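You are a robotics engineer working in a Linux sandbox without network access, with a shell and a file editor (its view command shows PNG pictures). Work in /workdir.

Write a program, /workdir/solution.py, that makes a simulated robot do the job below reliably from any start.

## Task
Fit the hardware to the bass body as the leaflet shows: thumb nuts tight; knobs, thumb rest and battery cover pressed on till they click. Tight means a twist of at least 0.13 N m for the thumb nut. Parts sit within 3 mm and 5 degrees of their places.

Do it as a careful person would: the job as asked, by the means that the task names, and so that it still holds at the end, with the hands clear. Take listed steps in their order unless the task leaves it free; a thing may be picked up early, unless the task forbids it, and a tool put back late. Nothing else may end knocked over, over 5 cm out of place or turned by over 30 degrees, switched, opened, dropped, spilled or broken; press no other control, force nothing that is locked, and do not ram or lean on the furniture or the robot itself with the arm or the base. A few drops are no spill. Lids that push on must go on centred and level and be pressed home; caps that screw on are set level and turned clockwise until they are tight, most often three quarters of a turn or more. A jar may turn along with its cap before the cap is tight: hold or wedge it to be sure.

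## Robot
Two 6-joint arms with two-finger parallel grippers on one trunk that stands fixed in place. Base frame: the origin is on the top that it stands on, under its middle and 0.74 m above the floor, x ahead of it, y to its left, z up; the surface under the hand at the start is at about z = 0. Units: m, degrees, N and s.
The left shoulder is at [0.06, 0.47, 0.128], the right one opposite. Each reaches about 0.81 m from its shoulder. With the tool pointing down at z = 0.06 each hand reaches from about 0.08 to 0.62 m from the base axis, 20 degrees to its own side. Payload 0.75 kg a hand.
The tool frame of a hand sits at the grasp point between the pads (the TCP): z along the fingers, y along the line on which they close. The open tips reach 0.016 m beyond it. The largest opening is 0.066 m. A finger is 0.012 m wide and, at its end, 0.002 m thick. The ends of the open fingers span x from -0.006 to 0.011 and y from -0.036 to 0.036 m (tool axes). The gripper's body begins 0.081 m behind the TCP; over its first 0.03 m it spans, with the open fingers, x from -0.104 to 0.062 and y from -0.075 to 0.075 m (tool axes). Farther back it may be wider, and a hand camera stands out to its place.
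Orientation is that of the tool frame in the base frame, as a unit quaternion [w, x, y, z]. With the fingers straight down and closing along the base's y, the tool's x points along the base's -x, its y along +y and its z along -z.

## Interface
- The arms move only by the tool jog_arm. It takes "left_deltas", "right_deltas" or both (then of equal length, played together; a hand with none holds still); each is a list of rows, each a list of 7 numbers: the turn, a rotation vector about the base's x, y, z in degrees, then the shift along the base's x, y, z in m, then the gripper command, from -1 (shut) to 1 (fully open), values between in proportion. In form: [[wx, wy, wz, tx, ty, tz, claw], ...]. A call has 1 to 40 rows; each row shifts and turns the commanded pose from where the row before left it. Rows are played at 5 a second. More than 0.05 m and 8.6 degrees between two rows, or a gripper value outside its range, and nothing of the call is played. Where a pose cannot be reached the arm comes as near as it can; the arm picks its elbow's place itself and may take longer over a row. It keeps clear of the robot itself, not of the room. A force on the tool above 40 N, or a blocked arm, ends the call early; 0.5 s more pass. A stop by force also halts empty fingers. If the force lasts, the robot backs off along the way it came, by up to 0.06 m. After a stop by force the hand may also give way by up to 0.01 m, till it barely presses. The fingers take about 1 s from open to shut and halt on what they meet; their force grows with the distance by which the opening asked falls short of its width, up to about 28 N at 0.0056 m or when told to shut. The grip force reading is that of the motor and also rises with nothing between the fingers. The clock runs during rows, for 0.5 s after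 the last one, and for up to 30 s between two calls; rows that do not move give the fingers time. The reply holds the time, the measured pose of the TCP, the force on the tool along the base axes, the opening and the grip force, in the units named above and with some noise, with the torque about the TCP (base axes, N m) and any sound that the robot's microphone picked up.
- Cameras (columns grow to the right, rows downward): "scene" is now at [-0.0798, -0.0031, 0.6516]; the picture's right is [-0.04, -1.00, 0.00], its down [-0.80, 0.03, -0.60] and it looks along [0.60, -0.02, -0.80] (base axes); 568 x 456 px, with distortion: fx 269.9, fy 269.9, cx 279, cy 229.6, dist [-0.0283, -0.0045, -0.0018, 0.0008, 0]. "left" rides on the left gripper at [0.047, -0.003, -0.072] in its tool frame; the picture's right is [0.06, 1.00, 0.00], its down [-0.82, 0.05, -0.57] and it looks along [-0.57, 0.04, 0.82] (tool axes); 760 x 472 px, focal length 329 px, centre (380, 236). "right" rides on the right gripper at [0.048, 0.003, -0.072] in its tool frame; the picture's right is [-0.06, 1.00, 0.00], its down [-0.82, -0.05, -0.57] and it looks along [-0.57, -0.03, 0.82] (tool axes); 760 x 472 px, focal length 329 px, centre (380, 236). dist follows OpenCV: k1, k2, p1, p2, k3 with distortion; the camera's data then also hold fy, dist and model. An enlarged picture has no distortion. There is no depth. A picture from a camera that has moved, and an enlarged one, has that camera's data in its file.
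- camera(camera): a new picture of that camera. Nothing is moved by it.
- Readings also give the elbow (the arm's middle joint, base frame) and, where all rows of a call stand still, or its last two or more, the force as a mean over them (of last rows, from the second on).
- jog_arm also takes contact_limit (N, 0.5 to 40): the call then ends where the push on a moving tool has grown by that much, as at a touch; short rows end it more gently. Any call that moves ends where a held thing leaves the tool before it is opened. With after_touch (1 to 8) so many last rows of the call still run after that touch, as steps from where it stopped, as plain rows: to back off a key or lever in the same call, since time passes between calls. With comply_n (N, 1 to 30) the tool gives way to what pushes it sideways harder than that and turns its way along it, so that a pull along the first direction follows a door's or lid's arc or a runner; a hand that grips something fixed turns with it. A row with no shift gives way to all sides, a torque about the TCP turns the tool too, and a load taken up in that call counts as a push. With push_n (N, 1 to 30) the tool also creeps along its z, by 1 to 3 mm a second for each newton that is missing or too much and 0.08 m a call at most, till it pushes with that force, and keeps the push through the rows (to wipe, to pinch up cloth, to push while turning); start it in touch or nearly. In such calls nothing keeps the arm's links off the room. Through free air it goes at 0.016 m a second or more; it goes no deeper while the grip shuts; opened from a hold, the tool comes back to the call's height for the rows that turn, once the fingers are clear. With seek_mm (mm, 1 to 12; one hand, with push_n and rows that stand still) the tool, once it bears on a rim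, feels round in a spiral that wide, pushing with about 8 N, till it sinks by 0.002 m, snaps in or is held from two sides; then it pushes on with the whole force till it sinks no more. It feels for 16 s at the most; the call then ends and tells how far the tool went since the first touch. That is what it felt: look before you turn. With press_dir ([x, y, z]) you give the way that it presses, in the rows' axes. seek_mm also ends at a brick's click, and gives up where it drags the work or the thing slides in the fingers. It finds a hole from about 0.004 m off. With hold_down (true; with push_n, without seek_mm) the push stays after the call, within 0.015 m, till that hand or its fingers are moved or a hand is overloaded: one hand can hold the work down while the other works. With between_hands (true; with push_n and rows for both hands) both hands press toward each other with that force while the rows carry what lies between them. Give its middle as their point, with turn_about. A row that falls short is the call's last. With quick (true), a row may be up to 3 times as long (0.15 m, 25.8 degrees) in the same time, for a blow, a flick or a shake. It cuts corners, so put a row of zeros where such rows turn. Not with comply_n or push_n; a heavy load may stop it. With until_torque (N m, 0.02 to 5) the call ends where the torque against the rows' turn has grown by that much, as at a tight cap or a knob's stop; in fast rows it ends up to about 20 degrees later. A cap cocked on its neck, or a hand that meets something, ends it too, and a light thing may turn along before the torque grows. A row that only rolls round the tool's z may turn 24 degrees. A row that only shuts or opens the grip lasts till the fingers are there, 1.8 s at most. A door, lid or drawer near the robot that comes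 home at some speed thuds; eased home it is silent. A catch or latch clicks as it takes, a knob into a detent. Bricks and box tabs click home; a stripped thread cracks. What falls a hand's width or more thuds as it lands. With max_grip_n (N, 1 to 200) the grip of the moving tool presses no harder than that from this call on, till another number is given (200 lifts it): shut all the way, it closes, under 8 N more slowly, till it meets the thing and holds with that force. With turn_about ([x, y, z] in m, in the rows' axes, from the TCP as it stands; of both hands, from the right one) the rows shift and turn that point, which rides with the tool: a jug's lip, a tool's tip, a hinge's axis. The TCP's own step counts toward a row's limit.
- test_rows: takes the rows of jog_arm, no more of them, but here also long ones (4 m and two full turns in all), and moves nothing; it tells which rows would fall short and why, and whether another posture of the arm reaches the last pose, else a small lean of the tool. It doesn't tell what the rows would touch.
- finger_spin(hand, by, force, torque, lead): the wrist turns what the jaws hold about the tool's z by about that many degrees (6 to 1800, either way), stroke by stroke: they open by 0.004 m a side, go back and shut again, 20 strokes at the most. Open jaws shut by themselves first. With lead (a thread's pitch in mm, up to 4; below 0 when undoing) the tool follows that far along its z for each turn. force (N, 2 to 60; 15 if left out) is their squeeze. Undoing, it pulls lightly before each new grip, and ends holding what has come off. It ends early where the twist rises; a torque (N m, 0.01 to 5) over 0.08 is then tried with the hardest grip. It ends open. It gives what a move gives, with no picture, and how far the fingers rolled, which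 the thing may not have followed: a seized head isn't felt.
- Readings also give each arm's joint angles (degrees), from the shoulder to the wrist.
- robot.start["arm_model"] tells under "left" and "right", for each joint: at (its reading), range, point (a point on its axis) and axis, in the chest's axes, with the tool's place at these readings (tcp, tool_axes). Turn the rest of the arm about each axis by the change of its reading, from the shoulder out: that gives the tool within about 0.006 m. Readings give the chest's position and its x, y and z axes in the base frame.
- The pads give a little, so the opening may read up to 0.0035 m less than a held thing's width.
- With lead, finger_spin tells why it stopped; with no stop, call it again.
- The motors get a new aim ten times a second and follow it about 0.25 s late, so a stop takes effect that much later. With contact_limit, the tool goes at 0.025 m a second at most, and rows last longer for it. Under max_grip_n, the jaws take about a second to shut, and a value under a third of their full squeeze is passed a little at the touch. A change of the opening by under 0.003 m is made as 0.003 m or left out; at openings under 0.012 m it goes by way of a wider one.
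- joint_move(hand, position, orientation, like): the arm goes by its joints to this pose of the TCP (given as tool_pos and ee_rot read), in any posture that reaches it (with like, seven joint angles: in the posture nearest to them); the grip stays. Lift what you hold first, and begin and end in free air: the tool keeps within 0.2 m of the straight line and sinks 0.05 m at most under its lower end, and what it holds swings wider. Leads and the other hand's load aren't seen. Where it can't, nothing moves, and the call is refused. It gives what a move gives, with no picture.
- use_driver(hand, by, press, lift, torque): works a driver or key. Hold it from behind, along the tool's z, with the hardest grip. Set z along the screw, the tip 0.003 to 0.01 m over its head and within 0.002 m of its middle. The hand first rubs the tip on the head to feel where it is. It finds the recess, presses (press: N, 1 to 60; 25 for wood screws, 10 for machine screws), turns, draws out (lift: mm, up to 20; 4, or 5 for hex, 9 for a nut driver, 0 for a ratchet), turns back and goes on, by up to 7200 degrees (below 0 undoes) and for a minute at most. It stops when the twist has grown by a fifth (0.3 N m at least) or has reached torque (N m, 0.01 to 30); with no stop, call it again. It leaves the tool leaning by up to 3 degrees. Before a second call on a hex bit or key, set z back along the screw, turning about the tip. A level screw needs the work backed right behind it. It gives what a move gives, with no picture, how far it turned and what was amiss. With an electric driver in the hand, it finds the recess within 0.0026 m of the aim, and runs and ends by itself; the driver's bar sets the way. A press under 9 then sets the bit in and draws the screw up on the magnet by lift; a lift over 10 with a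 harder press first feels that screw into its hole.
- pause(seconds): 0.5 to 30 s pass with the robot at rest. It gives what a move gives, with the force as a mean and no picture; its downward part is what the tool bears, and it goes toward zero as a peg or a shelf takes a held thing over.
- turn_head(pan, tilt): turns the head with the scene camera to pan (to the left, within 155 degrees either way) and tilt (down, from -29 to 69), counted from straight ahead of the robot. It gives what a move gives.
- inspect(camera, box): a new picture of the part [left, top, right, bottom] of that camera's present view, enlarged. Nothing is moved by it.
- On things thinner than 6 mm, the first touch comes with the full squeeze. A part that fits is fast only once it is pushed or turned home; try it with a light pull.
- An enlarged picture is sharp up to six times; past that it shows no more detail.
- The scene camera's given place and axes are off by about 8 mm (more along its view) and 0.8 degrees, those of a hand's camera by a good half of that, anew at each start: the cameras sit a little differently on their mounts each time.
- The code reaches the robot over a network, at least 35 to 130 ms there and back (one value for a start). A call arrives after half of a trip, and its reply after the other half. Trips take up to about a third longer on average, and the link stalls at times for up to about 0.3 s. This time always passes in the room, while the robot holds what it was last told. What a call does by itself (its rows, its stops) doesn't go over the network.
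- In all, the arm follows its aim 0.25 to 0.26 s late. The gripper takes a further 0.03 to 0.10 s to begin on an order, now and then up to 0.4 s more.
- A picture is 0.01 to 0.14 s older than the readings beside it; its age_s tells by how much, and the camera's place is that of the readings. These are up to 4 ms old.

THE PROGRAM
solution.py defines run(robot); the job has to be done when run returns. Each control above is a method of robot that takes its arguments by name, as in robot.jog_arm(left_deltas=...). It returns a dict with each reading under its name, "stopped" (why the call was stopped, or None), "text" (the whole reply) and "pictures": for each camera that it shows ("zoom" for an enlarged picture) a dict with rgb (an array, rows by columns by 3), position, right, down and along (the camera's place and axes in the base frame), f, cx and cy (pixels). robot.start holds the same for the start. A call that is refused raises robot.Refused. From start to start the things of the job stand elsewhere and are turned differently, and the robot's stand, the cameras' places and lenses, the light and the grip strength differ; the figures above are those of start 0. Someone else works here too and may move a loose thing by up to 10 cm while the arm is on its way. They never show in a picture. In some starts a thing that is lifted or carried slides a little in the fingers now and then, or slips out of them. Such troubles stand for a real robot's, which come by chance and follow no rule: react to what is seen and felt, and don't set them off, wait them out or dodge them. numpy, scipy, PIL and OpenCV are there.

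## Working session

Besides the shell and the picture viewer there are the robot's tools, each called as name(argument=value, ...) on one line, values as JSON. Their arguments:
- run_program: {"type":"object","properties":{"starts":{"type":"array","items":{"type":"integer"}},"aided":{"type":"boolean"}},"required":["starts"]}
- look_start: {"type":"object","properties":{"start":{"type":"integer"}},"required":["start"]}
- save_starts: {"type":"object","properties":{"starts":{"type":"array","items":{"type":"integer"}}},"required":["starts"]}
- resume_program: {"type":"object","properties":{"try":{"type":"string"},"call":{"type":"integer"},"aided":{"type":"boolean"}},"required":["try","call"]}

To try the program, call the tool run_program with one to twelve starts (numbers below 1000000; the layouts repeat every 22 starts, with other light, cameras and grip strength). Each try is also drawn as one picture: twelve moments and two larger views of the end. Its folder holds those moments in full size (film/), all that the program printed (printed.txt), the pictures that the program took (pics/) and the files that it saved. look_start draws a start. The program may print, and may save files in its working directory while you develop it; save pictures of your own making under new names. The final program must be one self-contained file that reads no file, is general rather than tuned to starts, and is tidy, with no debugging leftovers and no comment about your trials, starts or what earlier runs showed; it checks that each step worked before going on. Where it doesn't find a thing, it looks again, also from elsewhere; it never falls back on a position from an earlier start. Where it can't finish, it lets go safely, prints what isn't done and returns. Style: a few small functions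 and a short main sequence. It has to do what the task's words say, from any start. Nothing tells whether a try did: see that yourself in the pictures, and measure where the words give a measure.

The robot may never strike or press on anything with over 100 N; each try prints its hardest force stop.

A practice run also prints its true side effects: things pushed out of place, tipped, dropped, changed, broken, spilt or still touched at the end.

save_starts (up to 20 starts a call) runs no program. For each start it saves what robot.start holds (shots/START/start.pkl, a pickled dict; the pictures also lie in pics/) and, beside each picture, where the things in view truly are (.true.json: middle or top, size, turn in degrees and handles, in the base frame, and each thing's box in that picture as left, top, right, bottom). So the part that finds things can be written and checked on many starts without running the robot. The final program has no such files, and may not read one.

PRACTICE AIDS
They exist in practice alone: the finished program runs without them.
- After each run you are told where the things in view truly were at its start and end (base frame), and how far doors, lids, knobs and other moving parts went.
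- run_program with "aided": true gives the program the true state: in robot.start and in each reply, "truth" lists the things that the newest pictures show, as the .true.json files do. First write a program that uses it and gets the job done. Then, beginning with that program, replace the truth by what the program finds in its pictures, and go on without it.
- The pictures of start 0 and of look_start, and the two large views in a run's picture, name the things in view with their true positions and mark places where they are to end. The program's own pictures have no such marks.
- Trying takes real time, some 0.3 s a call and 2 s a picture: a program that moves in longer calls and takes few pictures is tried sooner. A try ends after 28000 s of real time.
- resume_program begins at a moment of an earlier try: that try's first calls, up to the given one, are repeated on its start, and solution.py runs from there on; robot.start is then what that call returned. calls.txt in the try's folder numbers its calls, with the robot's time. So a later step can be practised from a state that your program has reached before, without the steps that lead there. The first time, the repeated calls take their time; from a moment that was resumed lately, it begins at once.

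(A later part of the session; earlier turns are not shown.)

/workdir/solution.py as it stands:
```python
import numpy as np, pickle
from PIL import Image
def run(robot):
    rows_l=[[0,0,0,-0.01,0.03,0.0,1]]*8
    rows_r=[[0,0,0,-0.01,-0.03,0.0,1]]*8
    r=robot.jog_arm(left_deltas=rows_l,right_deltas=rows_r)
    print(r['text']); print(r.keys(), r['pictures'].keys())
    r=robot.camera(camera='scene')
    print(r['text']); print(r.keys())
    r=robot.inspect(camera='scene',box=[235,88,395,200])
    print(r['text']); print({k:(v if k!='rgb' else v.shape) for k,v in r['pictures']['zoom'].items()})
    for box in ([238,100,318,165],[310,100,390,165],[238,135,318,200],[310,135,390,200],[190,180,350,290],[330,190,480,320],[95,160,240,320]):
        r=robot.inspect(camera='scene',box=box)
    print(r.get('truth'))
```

View /tmp/a.png

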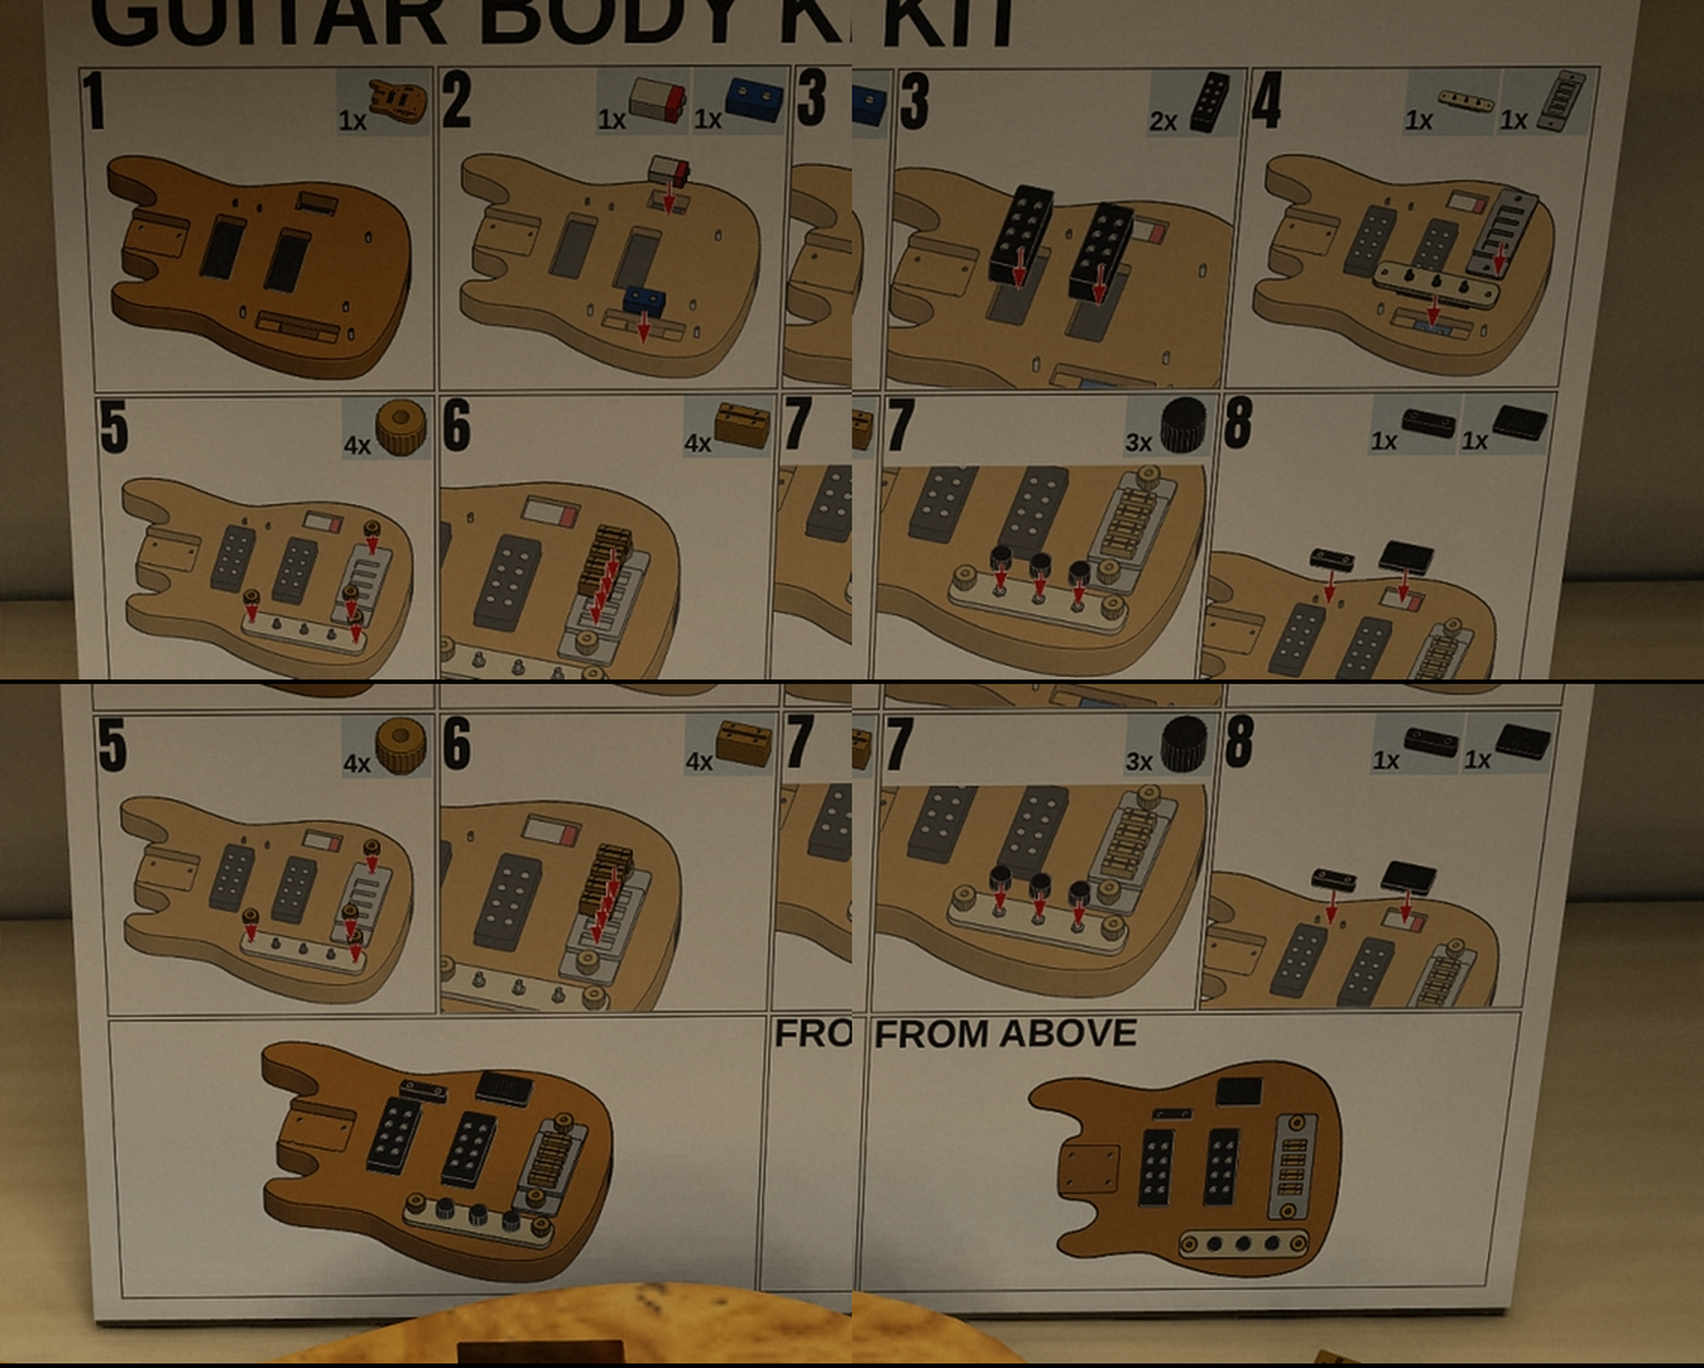

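View /tmp/b.png

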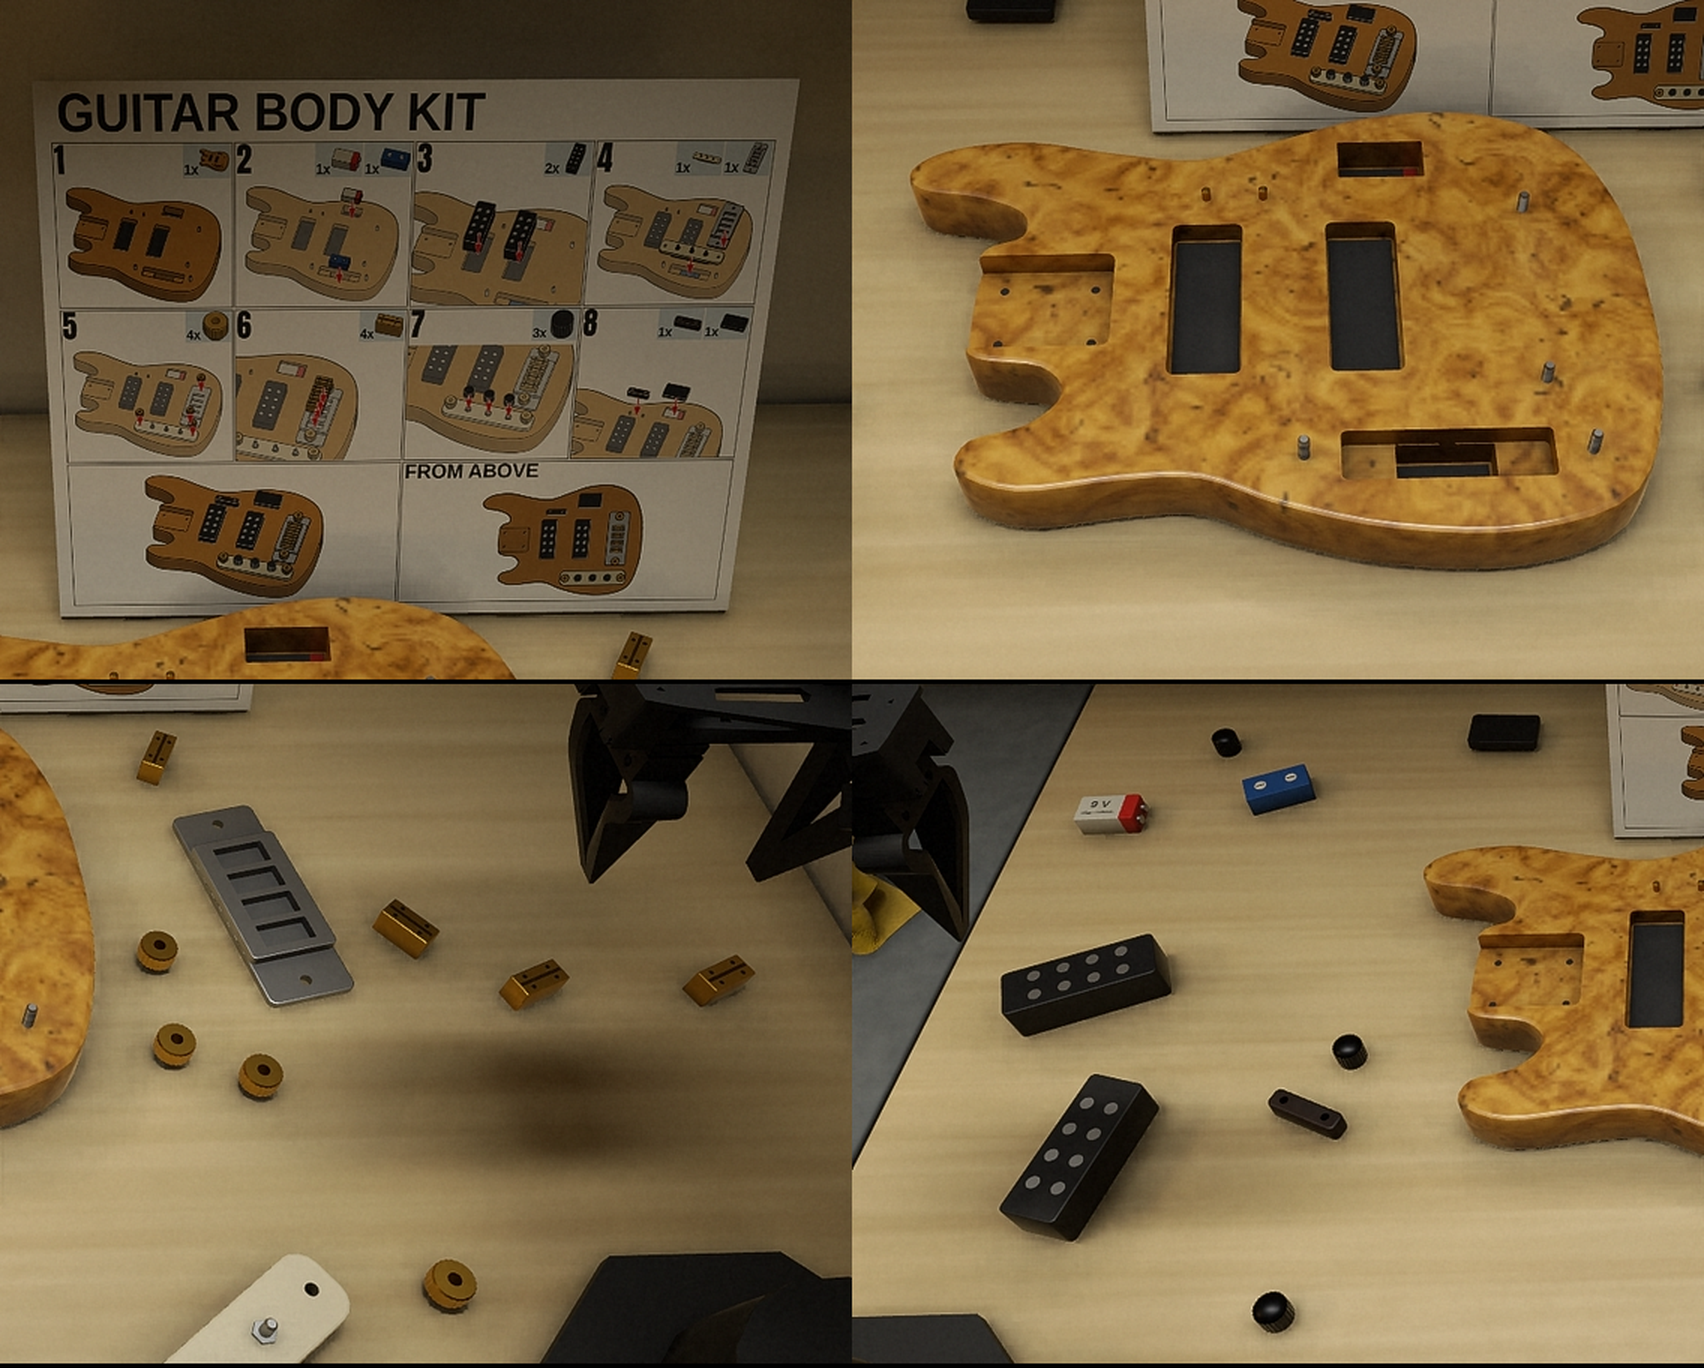

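```bash
cd /workdir; python3 -c "
import json,pickle
for s in range(20):
    T={}
    for c in ['scene','left','right']:
        for t in json.load(open(f'shots/{s}/pics/000_{c}.true.json'))['things']:
            T[(t['name'],tuple(t['centre']))]=t
    st=pickle.load(open(f'shots/{s}/start.pkl','rb'))
    b=[t for t in T.values() if t['name']=='bass body'][0]
    print(s,len(T),b['centre'],b['size'],b['yaw'],st['head pan, tilt'],st['chest position'],st['pictures']['scene']['position'],st['pictures']['scene']['f'],st['pictures']['left']['f'],st['left_tool_pos'],st['right_tool_pos'], st['arm_model']['left']['point'][1])
import collections
D=collections.defaultdict(list)
for s in range(20):
    T={}
    for c in ['scene','left','right']:
        for t in json.load(open(f'shots/{s}/pics/000_{c}.true.json'))['things']:
            T[(t['name'],tuple(t['centre']))]=t
    for t in T.values(): D[t['name']].append(t)
import numpy as np
for n,l in D.items():
    c=np.array([t['centre'] for t in l]); print(n,len(l),c.min(0),c.max(0),set(tuple(t['size']) for t in l),set(t['tilt'] for t in l), set(k for t in l for k in t))
"
```

```text
0 16 [0.379, 0.005, 0.028] [0.413, 0.284, 0.056] -90.0 [-2.2, 53.2] [0.0002, -0.0001, 0.1279] [-0.0798 -0.0031  0.6516] 269.9 329.3 [0.3282, 0.134, 0.2654] [0.3228, -0.1455, 0.2246] [0.06, 0.47, 0.0]
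1 16 [0.366, 0.002, 0.028] [0.413, 0.284, 0.056] -89.0 [-1.7, 57.8] [-0.0001, 0.0, 0.128] [-0.0854 -0.0022  0.6452] 314.9 329.3 [0.3362, 0.1107, 0.2234] [0.3207, -0.1503, 0.2241] [0.06, 0.47, 0.0]
2 16 [0.376, 0.029, 0.028] [0.413, 0.284, 0.056] -90.0 [1.9, 62.9] [-0.0001, 0.0, 0.128] [-0.092   0.0021  0.6389] 277.7 329.3 [0.3191, 0.1542, 0.2234] [0.3237, -0.1431, 0.2236] [0.06, 0.47, 0.0]
3 16 [0.358, 0.005, 0.028] [0.413, 0.284, 0.056] -89.0 [-3.5, 61.4] [0.0001, -0.0, 0.128] [-0.09   -0.0043  0.6408] 304.1 329.3 [0.2889, 0.0221, 0.222] [0.2882, -0.2065, 0.281] [0.06, 0.47, 0.0]
4 16 [0.298, -0.005, 0.028] [0.413, 0.284, 0.056] -3.0 [-2.9, 58.8] [-0.0001, 0.0002, 0.1281] [-0.0867 -0.0037  0.644 ] 249.9 329.3 [0.3368, 0.1096, 0.2237] [0.3232, -0.1447, 0.2247] [0.06, 0.47, 0.0]
5 16 [0.367, -0.019, 0.028] [0.413, 0.284, 0.056] -87.0 [-6.4, 57.3] [-0.0001, -0.0, 0.128] [-0.0851 -0.0084  0.646 ] 274.6 329.3 [0.323, 0.1461, 0.2733] [0.3226, -0.1458, 0.2239] [0.06, 0.47, 0.0]
6 16 [0.277, 0.001, 0.028] [0.413, 0.284, 0.056] -88.0 [-2.4, 56.5] [0.0, -0.0002, 0.128] [-0.0837 -0.0032  0.6471] 285.0 329.3 [0.3395, 0.1009, 0.2223] [0.3023, -0.1851, 0.271] [0.06, 0.47, 0.0]
7 16 [0.307, 0.054, 0.028] [0.413, 0.284, 0.056] -176.0 [-0.1, 61.1] [0.0, -0.0002, 0.1281] [-8.960e-02 -1.000e-04  6.411e-01] 268.3 329.3 [0.3259, 0.1388, 0.2245] [0.323, -0.1458, 0.2252] [0.06, 0.47, 0.0]
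8 16 [0.277, -0.025, 0.028] [0.413, 0.284, 0.056] -3.0 [2.0, 60.3] [-0.0, -0.0, 0.1282] [-0.0885  0.0024  0.6421] 295.9 329.3 [0.3486, 0.0659, 0.2241] [0.3823, -0.2895, 0.2646] [0.06, 0.47, 0.0]
9 16 [0.325, 0.047, 0.028] [0.413, 0.284, 0.056] -89.0 [2.1, 68.3] [-0.0001, -0.0001, 0.1283] [-0.0998  0.0022  0.6328] 248.7 329.3 [0.3655, 0.2037, 0.2242] [0.282, -0.0671, 0.2685] [0.06, 0.47, 0.0]
10 16 [0.356, 0.032, 0.028] [0.413, 0.284, 0.056] -88.0 [-1.9, 54.1] [-0.0, 0.0, 0.1278] [-0.0809 -0.0027  0.6503] 267.5 329.3 [0.3915, 0.2594, 0.2246] [0.3468, -0.073, 0.2221] [0.06, 0.47, 0.0]
11 16 [0.287, 0.023, 0.028] [0.413, 0.284, 0.056] 0.0 [-3.1, 63.4] [0.0002, -0.0, 0.1281] [-0.0924 -0.0036  0.6375] 272.6 329.3 [0.3328, 0.122, 0.2242] [0.3082, -0.1743, 0.2484] [0.06, 0.47, 0.0]
12 16 [0.297, -0.011, 0.028] [0.413, 0.284, 0.056] -177.0 [-3.6, 55.1] [-0.0001, 0.0, 0.128] [-0.0822 -0.0048  0.6489] 300.2 329.3 [0.3406, 0.0988, 0.2442] [0.3485, -0.232, 0.2261] [0.06, 0.47, 0.0]
13 16 [0.344, 0.041, 0.028] [0.413, 0.284, 0.056] -91.0 [3.2, 51.8] [0.0, -0.0001, 0.1279] [-0.0783  0.0046  0.6534] 306.0 329.3 [0.3629, 0.2089, 0.2236] [0.3431, -0.0882, 0.2221] [0.06, 0.47, 0.0]
14 16 [0.287, 0.022, 0.028] [0.413, 0.284, 0.056] -171.0 [-4.0, 61.4] [-0.0001, -0.0001, 0.128] [-0.0901 -0.005   0.6407] 279.4 329.3 [0.3309, 0.127, 0.225] [0.3224, -0.1465, 0.2657] [0.06, 0.47, 0.0]
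15 16 [0.261, 0.005, 0.028] [0.413, 0.284, 0.056] 81.0 [1.0, 63.9] [0.0002, -0.0001, 0.128] [-0.0934  0.0011  0.6377] 266.9 329.3 [0.3368, 0.1101, 0.2239] [0.3154, -0.162, 0.2772] [0.06, 0.47, 0.0]
16 16 [0.289, 0.019, 0.028] [0.413, 0.284, 0.056] -90.0 [-6.0, 56.5] [0.0001, -0.0, 0.1279] [-0.084  -0.008   0.6471] 261.6 329.3 [0.3257, 0.141, 0.2615] [0.3357, -0.1137, 0.2246] [0.06, 0.47, 0.0]
17 16 [0.327, -0.011, 0.028] [0.413, 0.284, 0.056] -82.0 [-2.4, 56.4] [-0.0, -0.0, 0.1279] [-0.0837 -0.0033  0.6471] 294.5 329.3 [0.3423, 0.091, 0.2226] [0.2913, -0.2022, 0.2798] [0.06, 0.47, 0.0]
18 16 [0.384, -0.03, 0.028] [0.413, 0.284, 0.056] -89.0 [-4.3, 58.3] [-0.0001, 0.0001, 0.128] [-0.0861 -0.0056  0.6447] 309.0 329.3 [0.3408, 0.0979, 0.2234] [0.3044, -0.1813, 0.2702] [0.06, 0.47, 0.0]
19 16 [0.289, -0.063, 0.028] [0.413, 0.284, 0.056] -1.0 [-7.7, 58.5] [0.0003, 0.0001, 0.1281] [-0.0868 -0.0098  0.6444] 263.0 329.3 [0.3651, 0.2042, 0.2249] [0.3184, -0.1544, 0.2252] [0.06, 0.47, 0.0]
bass body 20 [ 0.261 -0.063  0.028] [0.384 0.054 0.028] {(0.413, 0.284, 0.056)} {0} {'tilt', 'size', 'yaw', 'foot_top_z', 'name', 'box', 'centre'}
pickup 40 [0.066 0.237 0.014] [0.656 0.469 0.014] {(0.038, 0.1, 0.028)} {0} {'tilt', 'size', 'yaw', 'foot_top_z', 'name', 'box', 'centre'}
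preamp module 20 [0.183 0.155 0.009] [0.596 0.537 0.009] {(0.05, 0.026, 0.018)} {0} {'tilt', 'size', 'yaw', 'foot_top_z', 'name', 'box', 'centre'}
block battery 20 [0.11  0.237 0.009] [0.664 0.506 0.009] {(0.048, 0.026, 0.018)} {0} {'tilt', 'size', 'yaw', 'foot_top_z', 'name', 'box', 'centre'}
bridge plate 20 [ 0.114 -0.59   0.006] [ 0.604 -0.181  0.006] {(0.052, 0.138, 0.012)} {0} {'tilt', 'size', 'yaw', 'foot_top_z', 'name', 'box', 'centre'}
saddle 80 [ 0.077 -0.575  0.009] [ 0.671 -0.093  0.009] {(0.03, 0.014, 0.017)} {0} {'tilt', 'size', 'yaw', 'foot_top_z', 'name', 'box', 'centre'}
control plate 20 [ 0.081 -0.527  0.016] [ 0.639 -0.177  0.016] {(0.17, 0.038, 0.032)} {0} {'tilt', 'size', 'yaw', 'foot_top_z', 'name', 'box', 'centre'}
battery cover 20 [0.243 0.173 0.006] [0.665 0.518 0.006] {(0.058, 0.036, 0.012)} {0} {'tilt', 'size', 'yaw', 'foot_top_z', 'name', 'box', 'centre'}
thumb rest 20 [ 0.096 -0.022  0.008] [0.621 0.491 0.008] {(0.052, 0.014, 0.015)} {0} {'tilt', 'size', 'yaw', 'foot_top_z', 'name', 'box', 'centre'}
dome knob 60 [0.079 0.127 0.009] [0.687 0.528 0.009] {(0.02, 0.019, 0.018)} {0} {'tilt', 'size', 'yaw', 'foot_top_z', 'name', 'box', 'centre'}
```

View /tmp/m6.png

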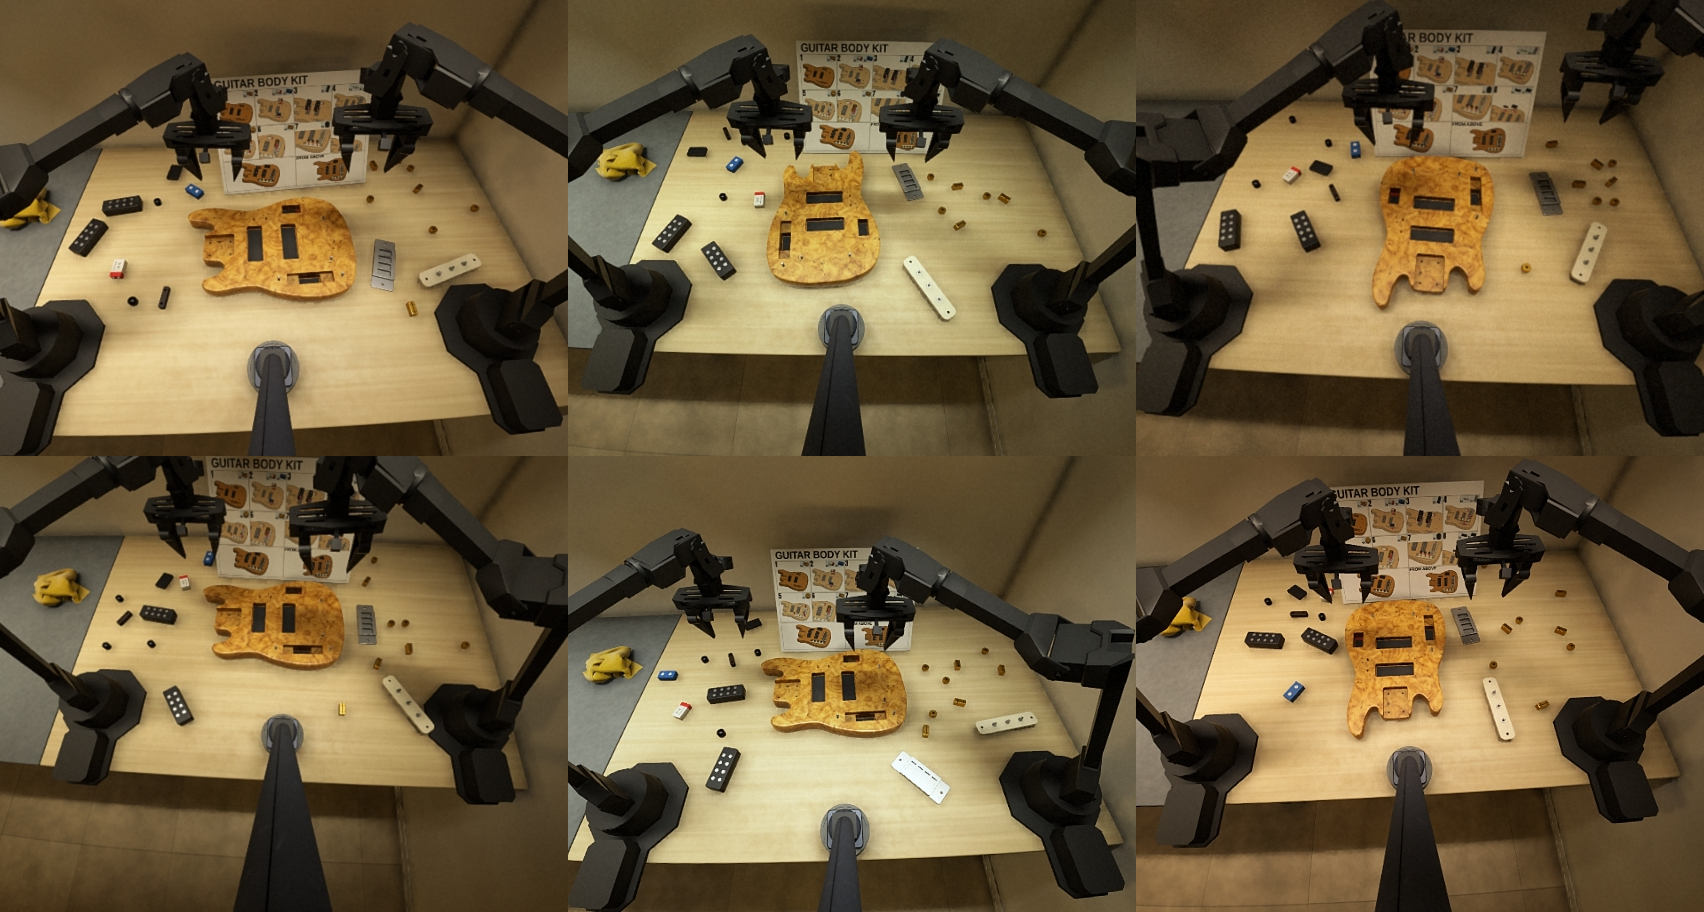

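View /tmp/m12.png

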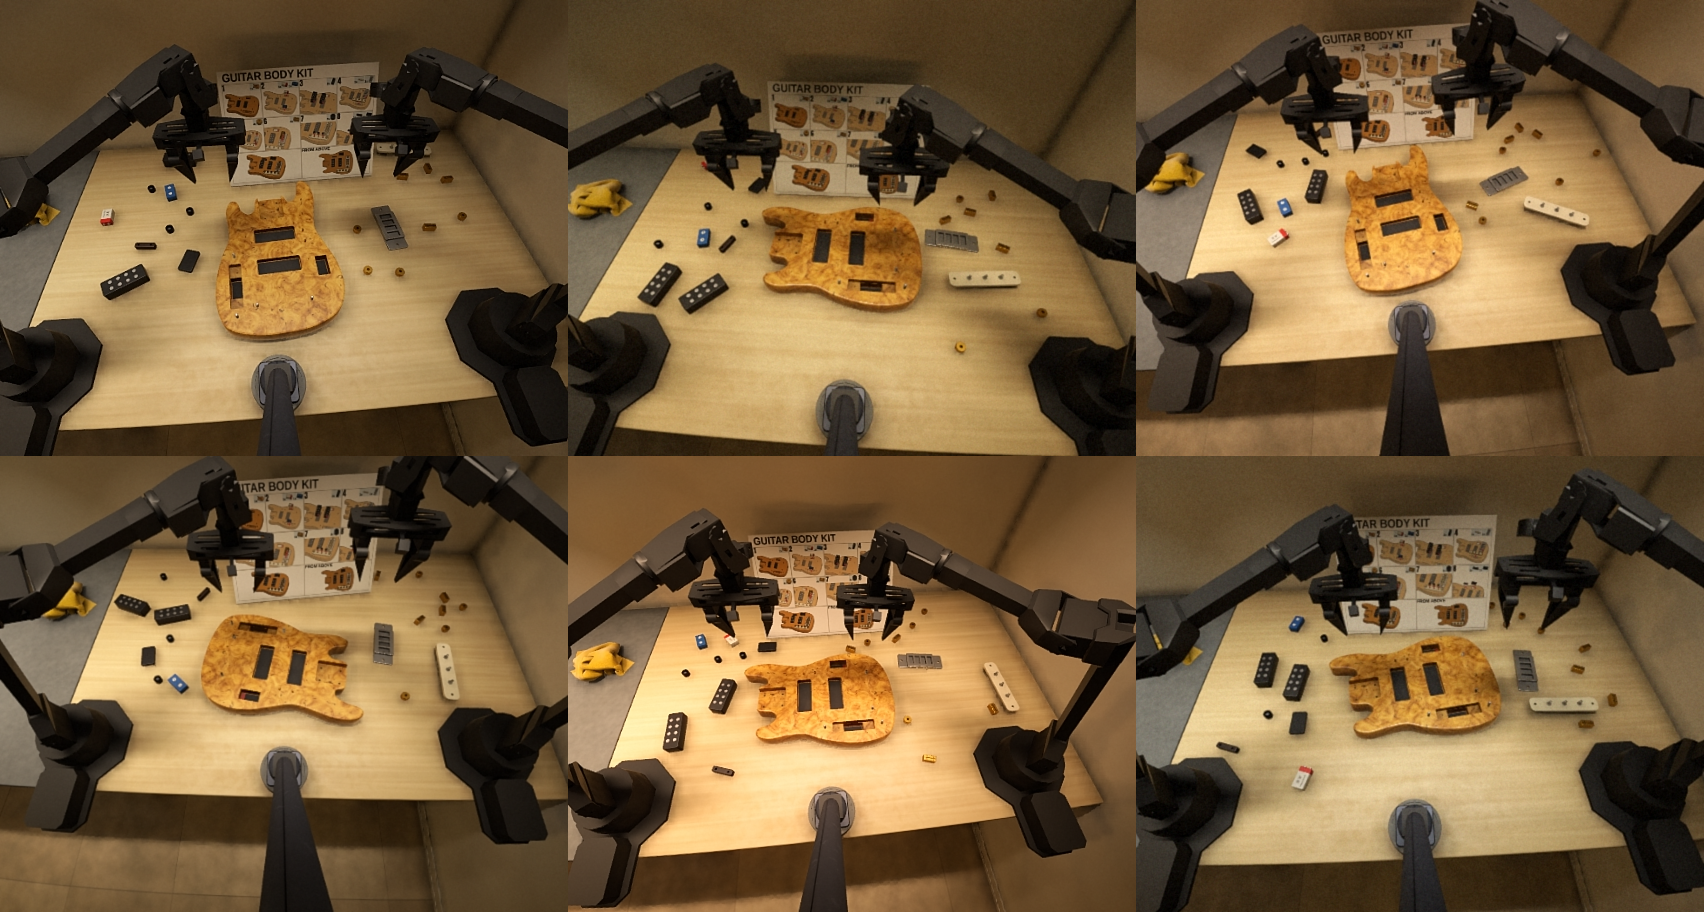

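```bash
cd /workdir; mkdir -p dev; cat > dev/base.py <<'EOF'
import numpy as np, pickle, time, os
from scipy.spatial.transform import Rotation as Rot
class Log:
    def __init__(s, robot):
        s.r=robot; s.start=robot.start; s.Refused=robot.Refused; s.log=[('start',{},s.strip(robot.start))]; s.last=robot.start
    def strip(s,r):
        r=dict(r); r['pictures']={c:{k:v for k,v in p.items() if k!='rgb'} for c,p in r.get('pictures',{}).items()}; return r
    def __getattr__(s,n):
        f=getattr(s.r,n)
        def g(**k):
            r=f(**k); s.log.append((n,k,s.strip(r)))
            if 'left_tool_pos' in r: s.last=r
            return r
        return g
    def save(s): pickle.dump(s.log,open('log.pkl','wb'))
def down(yaw): return Rot.from_euler('z',yaw,degrees=True)*Rot.from_matrix(np.diag([-1.,1,-1]))
def pose(r,h):
    q=r[h+'_ee_rot']; return np.array(r[h+'_tool_pos']),Rot.from_quat([q[1],q[2],q[3],q[0]])
def go(rb,h,p,R,claw=1,step=0.03,**k):
    p0,R0=pose(rb.last,h); d=np.array(p)-p0; w=np.degrees((R*R0.inv()).as_rotvec())
    n=int(max(np.ceil(np.linalg.norm(d)/step),np.ceil(np.linalg.norm(w)/8),1))
    return rb.jog_arm(**{h+'_deltas':[list(w/n)+list(d/n)+[claw]]*n},**k)
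EOF
cat > /tmp/e.py <<'EOF'
def run(robot):
    print(os.getcwd(), os.path.exists('/workdir/dev/base.py'), os.cpu_count())
    rb=Log(robot)
    def show(tag,r,h='left'):
        p,R=pose(r,h); print(tag,r['time'],np.round(p*1000,1),np.round(np.degrees((R*down(0).inv()).as_rotvec()),2),r[h+'_joint angles'],r[h+'_contact_force'])
    go(rb,'right',[0.25,-0.4,0.25],down(0))
    r=go(rb,'left',[0.30,0.0,0.16],down(0)); show('go',r)
    for i in range(3): show('zero',rb.jog_arm(left_deltas=[[0,0,0,0,0,0,1]]))
    for ax in range(3):
        for sg,n in ((1,6),(-1,8),(1,2)):
            for i in range(n):
                row=[0]*6+[1]; row[3+ax]=sg*0.001
                show(f'ax{ax} {sg}',rb.jog_arm(left_deltas=[row]))
    rb.camera(camera='left')
    for p,y in (([0.30,0.0,0.25],0),([0.30,-0.1,0.16],0),([0.30,0.1,0.16],0),([0.38,-0.1,0.16],0),([0.38,0.0,0.16],0),([0.38,0.1,0.16],0),([0.38,0.0,0.16],90),([0.38,-0.1,0.16],90),([0.38,0.0,0.16],0),([0.38,0.0,0.16],-90),([0.38,-0.1,0.16],-90)):
        r=go(rb,'left',p,down(y)); show(f'go {p} {y}',r); rb.camera(camera='left')
    rb.save()
EOF
cat dev/base.py /tmp/e.py > solution.py
```

```text
(no output)
```

run_program(starts=[0])

```text
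start 0: the program ran to its end; ended at 62 s after 76 calls; force stops 0; side effects: none; picture: runs/003_start0/film.png
truly, at the start (base frame, m): bass body middle [0.379, 0.005, 0.028], turned -90.0 degrees; pickup middle [0.262, 0.397, 0.014], turned -105.0 degrees; pickup middle [0.397, 0.438, 0.014], turned 21.0 degrees; preamp module middle [0.596, 0.351, 0.009], turned -68.0 degrees; block battery middle [0.57, 0.476, 0.009], turned -88.0 degrees; bridge plate middle [0.384, -0.313, 0.006], turned -78.0 degrees; saddle middle [0.358, -0.389, 0.009], turned -141.0 degrees; saddle middle [0.319, -0.449, 0.009], turned -68.0 degrees; saddle middle [0.493, -0.273, 0.009], turned 152.0 degrees; saddle middle [0.319, -0.553, 0.009], turned 113.0 degrees; control plate middle [0.103, -0.216, 0.016], turned -54.0 degrees; battery cover middle [0.664, 0.175, 0.006], turned 88.0 degrees; thumb rest middle [0.292, 0.265, 0.008], turned -115.0 degrees; dome knob middle [0.159, 0.258, 0.009], turned 24.0 degrees; dome knob middle [0.34, 0.247, 0.009], turned -77.0 degrees; dome knob middle [0.655, 0.408, 0.009], turned 101.0 degrees
truly, at the end (base frame, m): bass body middle [0.379, 0.005, 0.028], turned -90.0 degrees; pickup middle [0.262, 0.397, 0.014], turned -105.0 degrees; preamp module middle [0.596, 0.351, 0.009], turned -68.0 degrees; block battery middle [0.57, 0.476, 0.009], turned -88.0 degrees; bridge plate middle [0.384, -0.313, 0.006], turned -78.0 degrees; saddle middle [0.358, -0.389, 0.009], turned -141.0 degrees; saddle middle [0.319, -0.449, 0.009], turned -68.0 degrees; saddle middle [0.493, -0.273, 0.009], turned 152.0 degrees; saddle middle [0.319, -0.553, 0.009], turned 113.0 degrees; control plate middle [0.103, -0.216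, 0.016], turned -54.0 degrees; battery cover middle [0.664, 0.175, 0.006], turned 88.0 degrees; thumb rest middle [0.292, 0.265, 0.008], turned -115.0 degrees; dome knob middle [0.159, 0.258, 0.009], turned 24.0 degrees; dome knob middle [0.34, 0.247, 0.009], turned -77.0 degrees; dome knob middle [0.655, 0.408, 0.009], turned 101.0 degrees; thumb nut middle [0.346, -0.243, 0.008], turned 109.0 degrees
 163.3] [ 0.23 -0.11  0.23] [63.0, 36.8, 0.0, 47.4, -0.1, 96.0, 63.1] [-3.1, 7.2, -2.7]
ax2 -1 38.5 [298.7   2.  163.2] [ 0.23 -0.11  0.11] [63.0, 36.8, 0.0, 47.4, -0.1, 96.0, 63.1] [-1.6, 2.2, -0.1]
ax2 -1 39.3 [299.    1.4 162.7] [ 0.11 -0.23  0.11] [63.0, 36.8, 0.0, 47.4, -0.1, 95.8, 63.1] [2.3, -4.6, 2.7]
ax2 -1 40.1 [299.1   1.5 162.1] [ 0.11 -0.23  0.11] [63.0, 36.8, 0.0, 47.6, -0.1, 95.6, 63.1] [2.5, -5.1, 2.8]
ax2 -1 40.9 [299.1   1.2 161.9] [ 0.   -0.23  0.11] [63.0, 36.8, 0.0, 47.6, -0.1, 95.5, 63.1] [1.8, -4.0, 2.7]
ax2 -1 41.7 [298.8   1.4 159.1] [ 0.11 -0.11  0.11] [63.0, 36.8, 0.0, 48.2, -0.1, 95.1, 63.1] [3.4, -6.1, 3.4]
ax2 -1 42.5 [299.    1.6 157.2] [ 0.23 -0.11  0.11] [63.0, 36.8, 0.0, 48.5, -0.1, 94.8, 63.1] [2.8, -5.6, 3.1]
ax2 -1 43.2 [299.1   1.5 157.1] [ 0.23 -0.11  0.11] [63.0, 36.8, 0.0, 48.5, -0.1, 94.8, 63.1] [1.9, -3.1, 2.9]
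ax2 1 44.0 [299.    1.6 156.9] [ 0.23 -0.11  0.11] [63.0, 36.8, 0.0, 48.6, -0.1, 94.8, 63.1] [3.2, -6.6, 3.4]
ax2 1 44.8 [299.    1.6 156.8] [ 0.23 -0.11  0.11] [63.0, 36.8, 0.0, 48.6, -0.1, 94.8, 63.1] [-2.6, 3.8, -1.6]
go [0.3, 0.0, 0.25] 0 46.3 [298.9   1.3 230.7] [-0.34 -0.34  0.23] [63.0, 47.7, 0.0, 13.5, -0.1, 118.4, 63.2] [-1.9, 2.9, -0.4]
go [0.3, -0.1, 0.16] 0 47.2 [299.9  -0.6 224.3] [ 0.23 -0.11  0.11] [63.0, 48.6, 0.0, 13.2, -0.1, 118.5, 63.0] [1.4, -1.0, 0.4]
go [0.3, 0.1, 0.16] 0 49.0 [298.5  99.  153. ] [ 0.92  0.46 -0.34] [57.3, 17.7, 0.0, 80.6, 0.0, 82.8, 57.0] [4.6, -7.9, 0.8]
go [0.38, -0.1, 0.16] 0 50.8 [346.2 -12.3 165.6] [-1.15 -0.23 -0.23] [59.2, 54.4, 0.0, 13.9, 0.5, 110.7, 59.1] [-2.0, 3.3, -0.5]
go [0.38, 0.0, 0.16] 0 51.7 [351.7 -10.8 143.2] [ 0.57  0.8  -0.11] [58.6, 55.3, 0.0, 16.6, 0.4, 109.0, 58.6] [3.8, -7.5, -1.2]
go [0.38, 0.1, 0.16] 0 53.4 [381.5  98.6 167.8] [-0.34  0.23  0.34] [49.0, 27.4, 0.0, 62.4, 0.3, 90.1, 49.2] [7.9, -8.9, 3.0]
go [0.38, 0.0, 0.16] 90 56.4 [380.   20.7 174. ] [ 0.49 -2.71 75.03] [55.4, 53.1, 0.0, 14.8, -2.7, 112.6, 129.4] [-2.9, 5.0, -1.2]
go [0.38, -0.1, 0.16] 90 57.2 [379.6  19.6 173.4] [ 0.49 -2.71 75.03] [55.5, 53.6, 0.0, 13.9, -2.7, 113.0, 129.5] [-2.6, 3.2, 0.2]
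go [0.38, 0.0, 0.16] 0 58.9 [378.3  13.1 167.2] [ 0.35 -1.18 45.79] [55.5, 54.7, 0.0, 12.9, -1.3, 112.4, 100.8] [-1.8, 2.0, 0.8]
go [0.38, 0.0, 0.16] -90 60.8 [376.7   9.9 158.4] [0.57 0.   5.73] [55.5, 55.0, 0.0, 14.2, -0.2, 111.3, 61.2] [1.2, -1.8, 1.0]
go [0.38, -0.1, 0.16] -90 61.8 [376.8  10.  163.5] [ 0.11 -0.46  4.47] [55.5, 54.8, 0.0, 13.4, -0.3, 111.7, 59.8] [-2.1, 3.3, 0.7]
```

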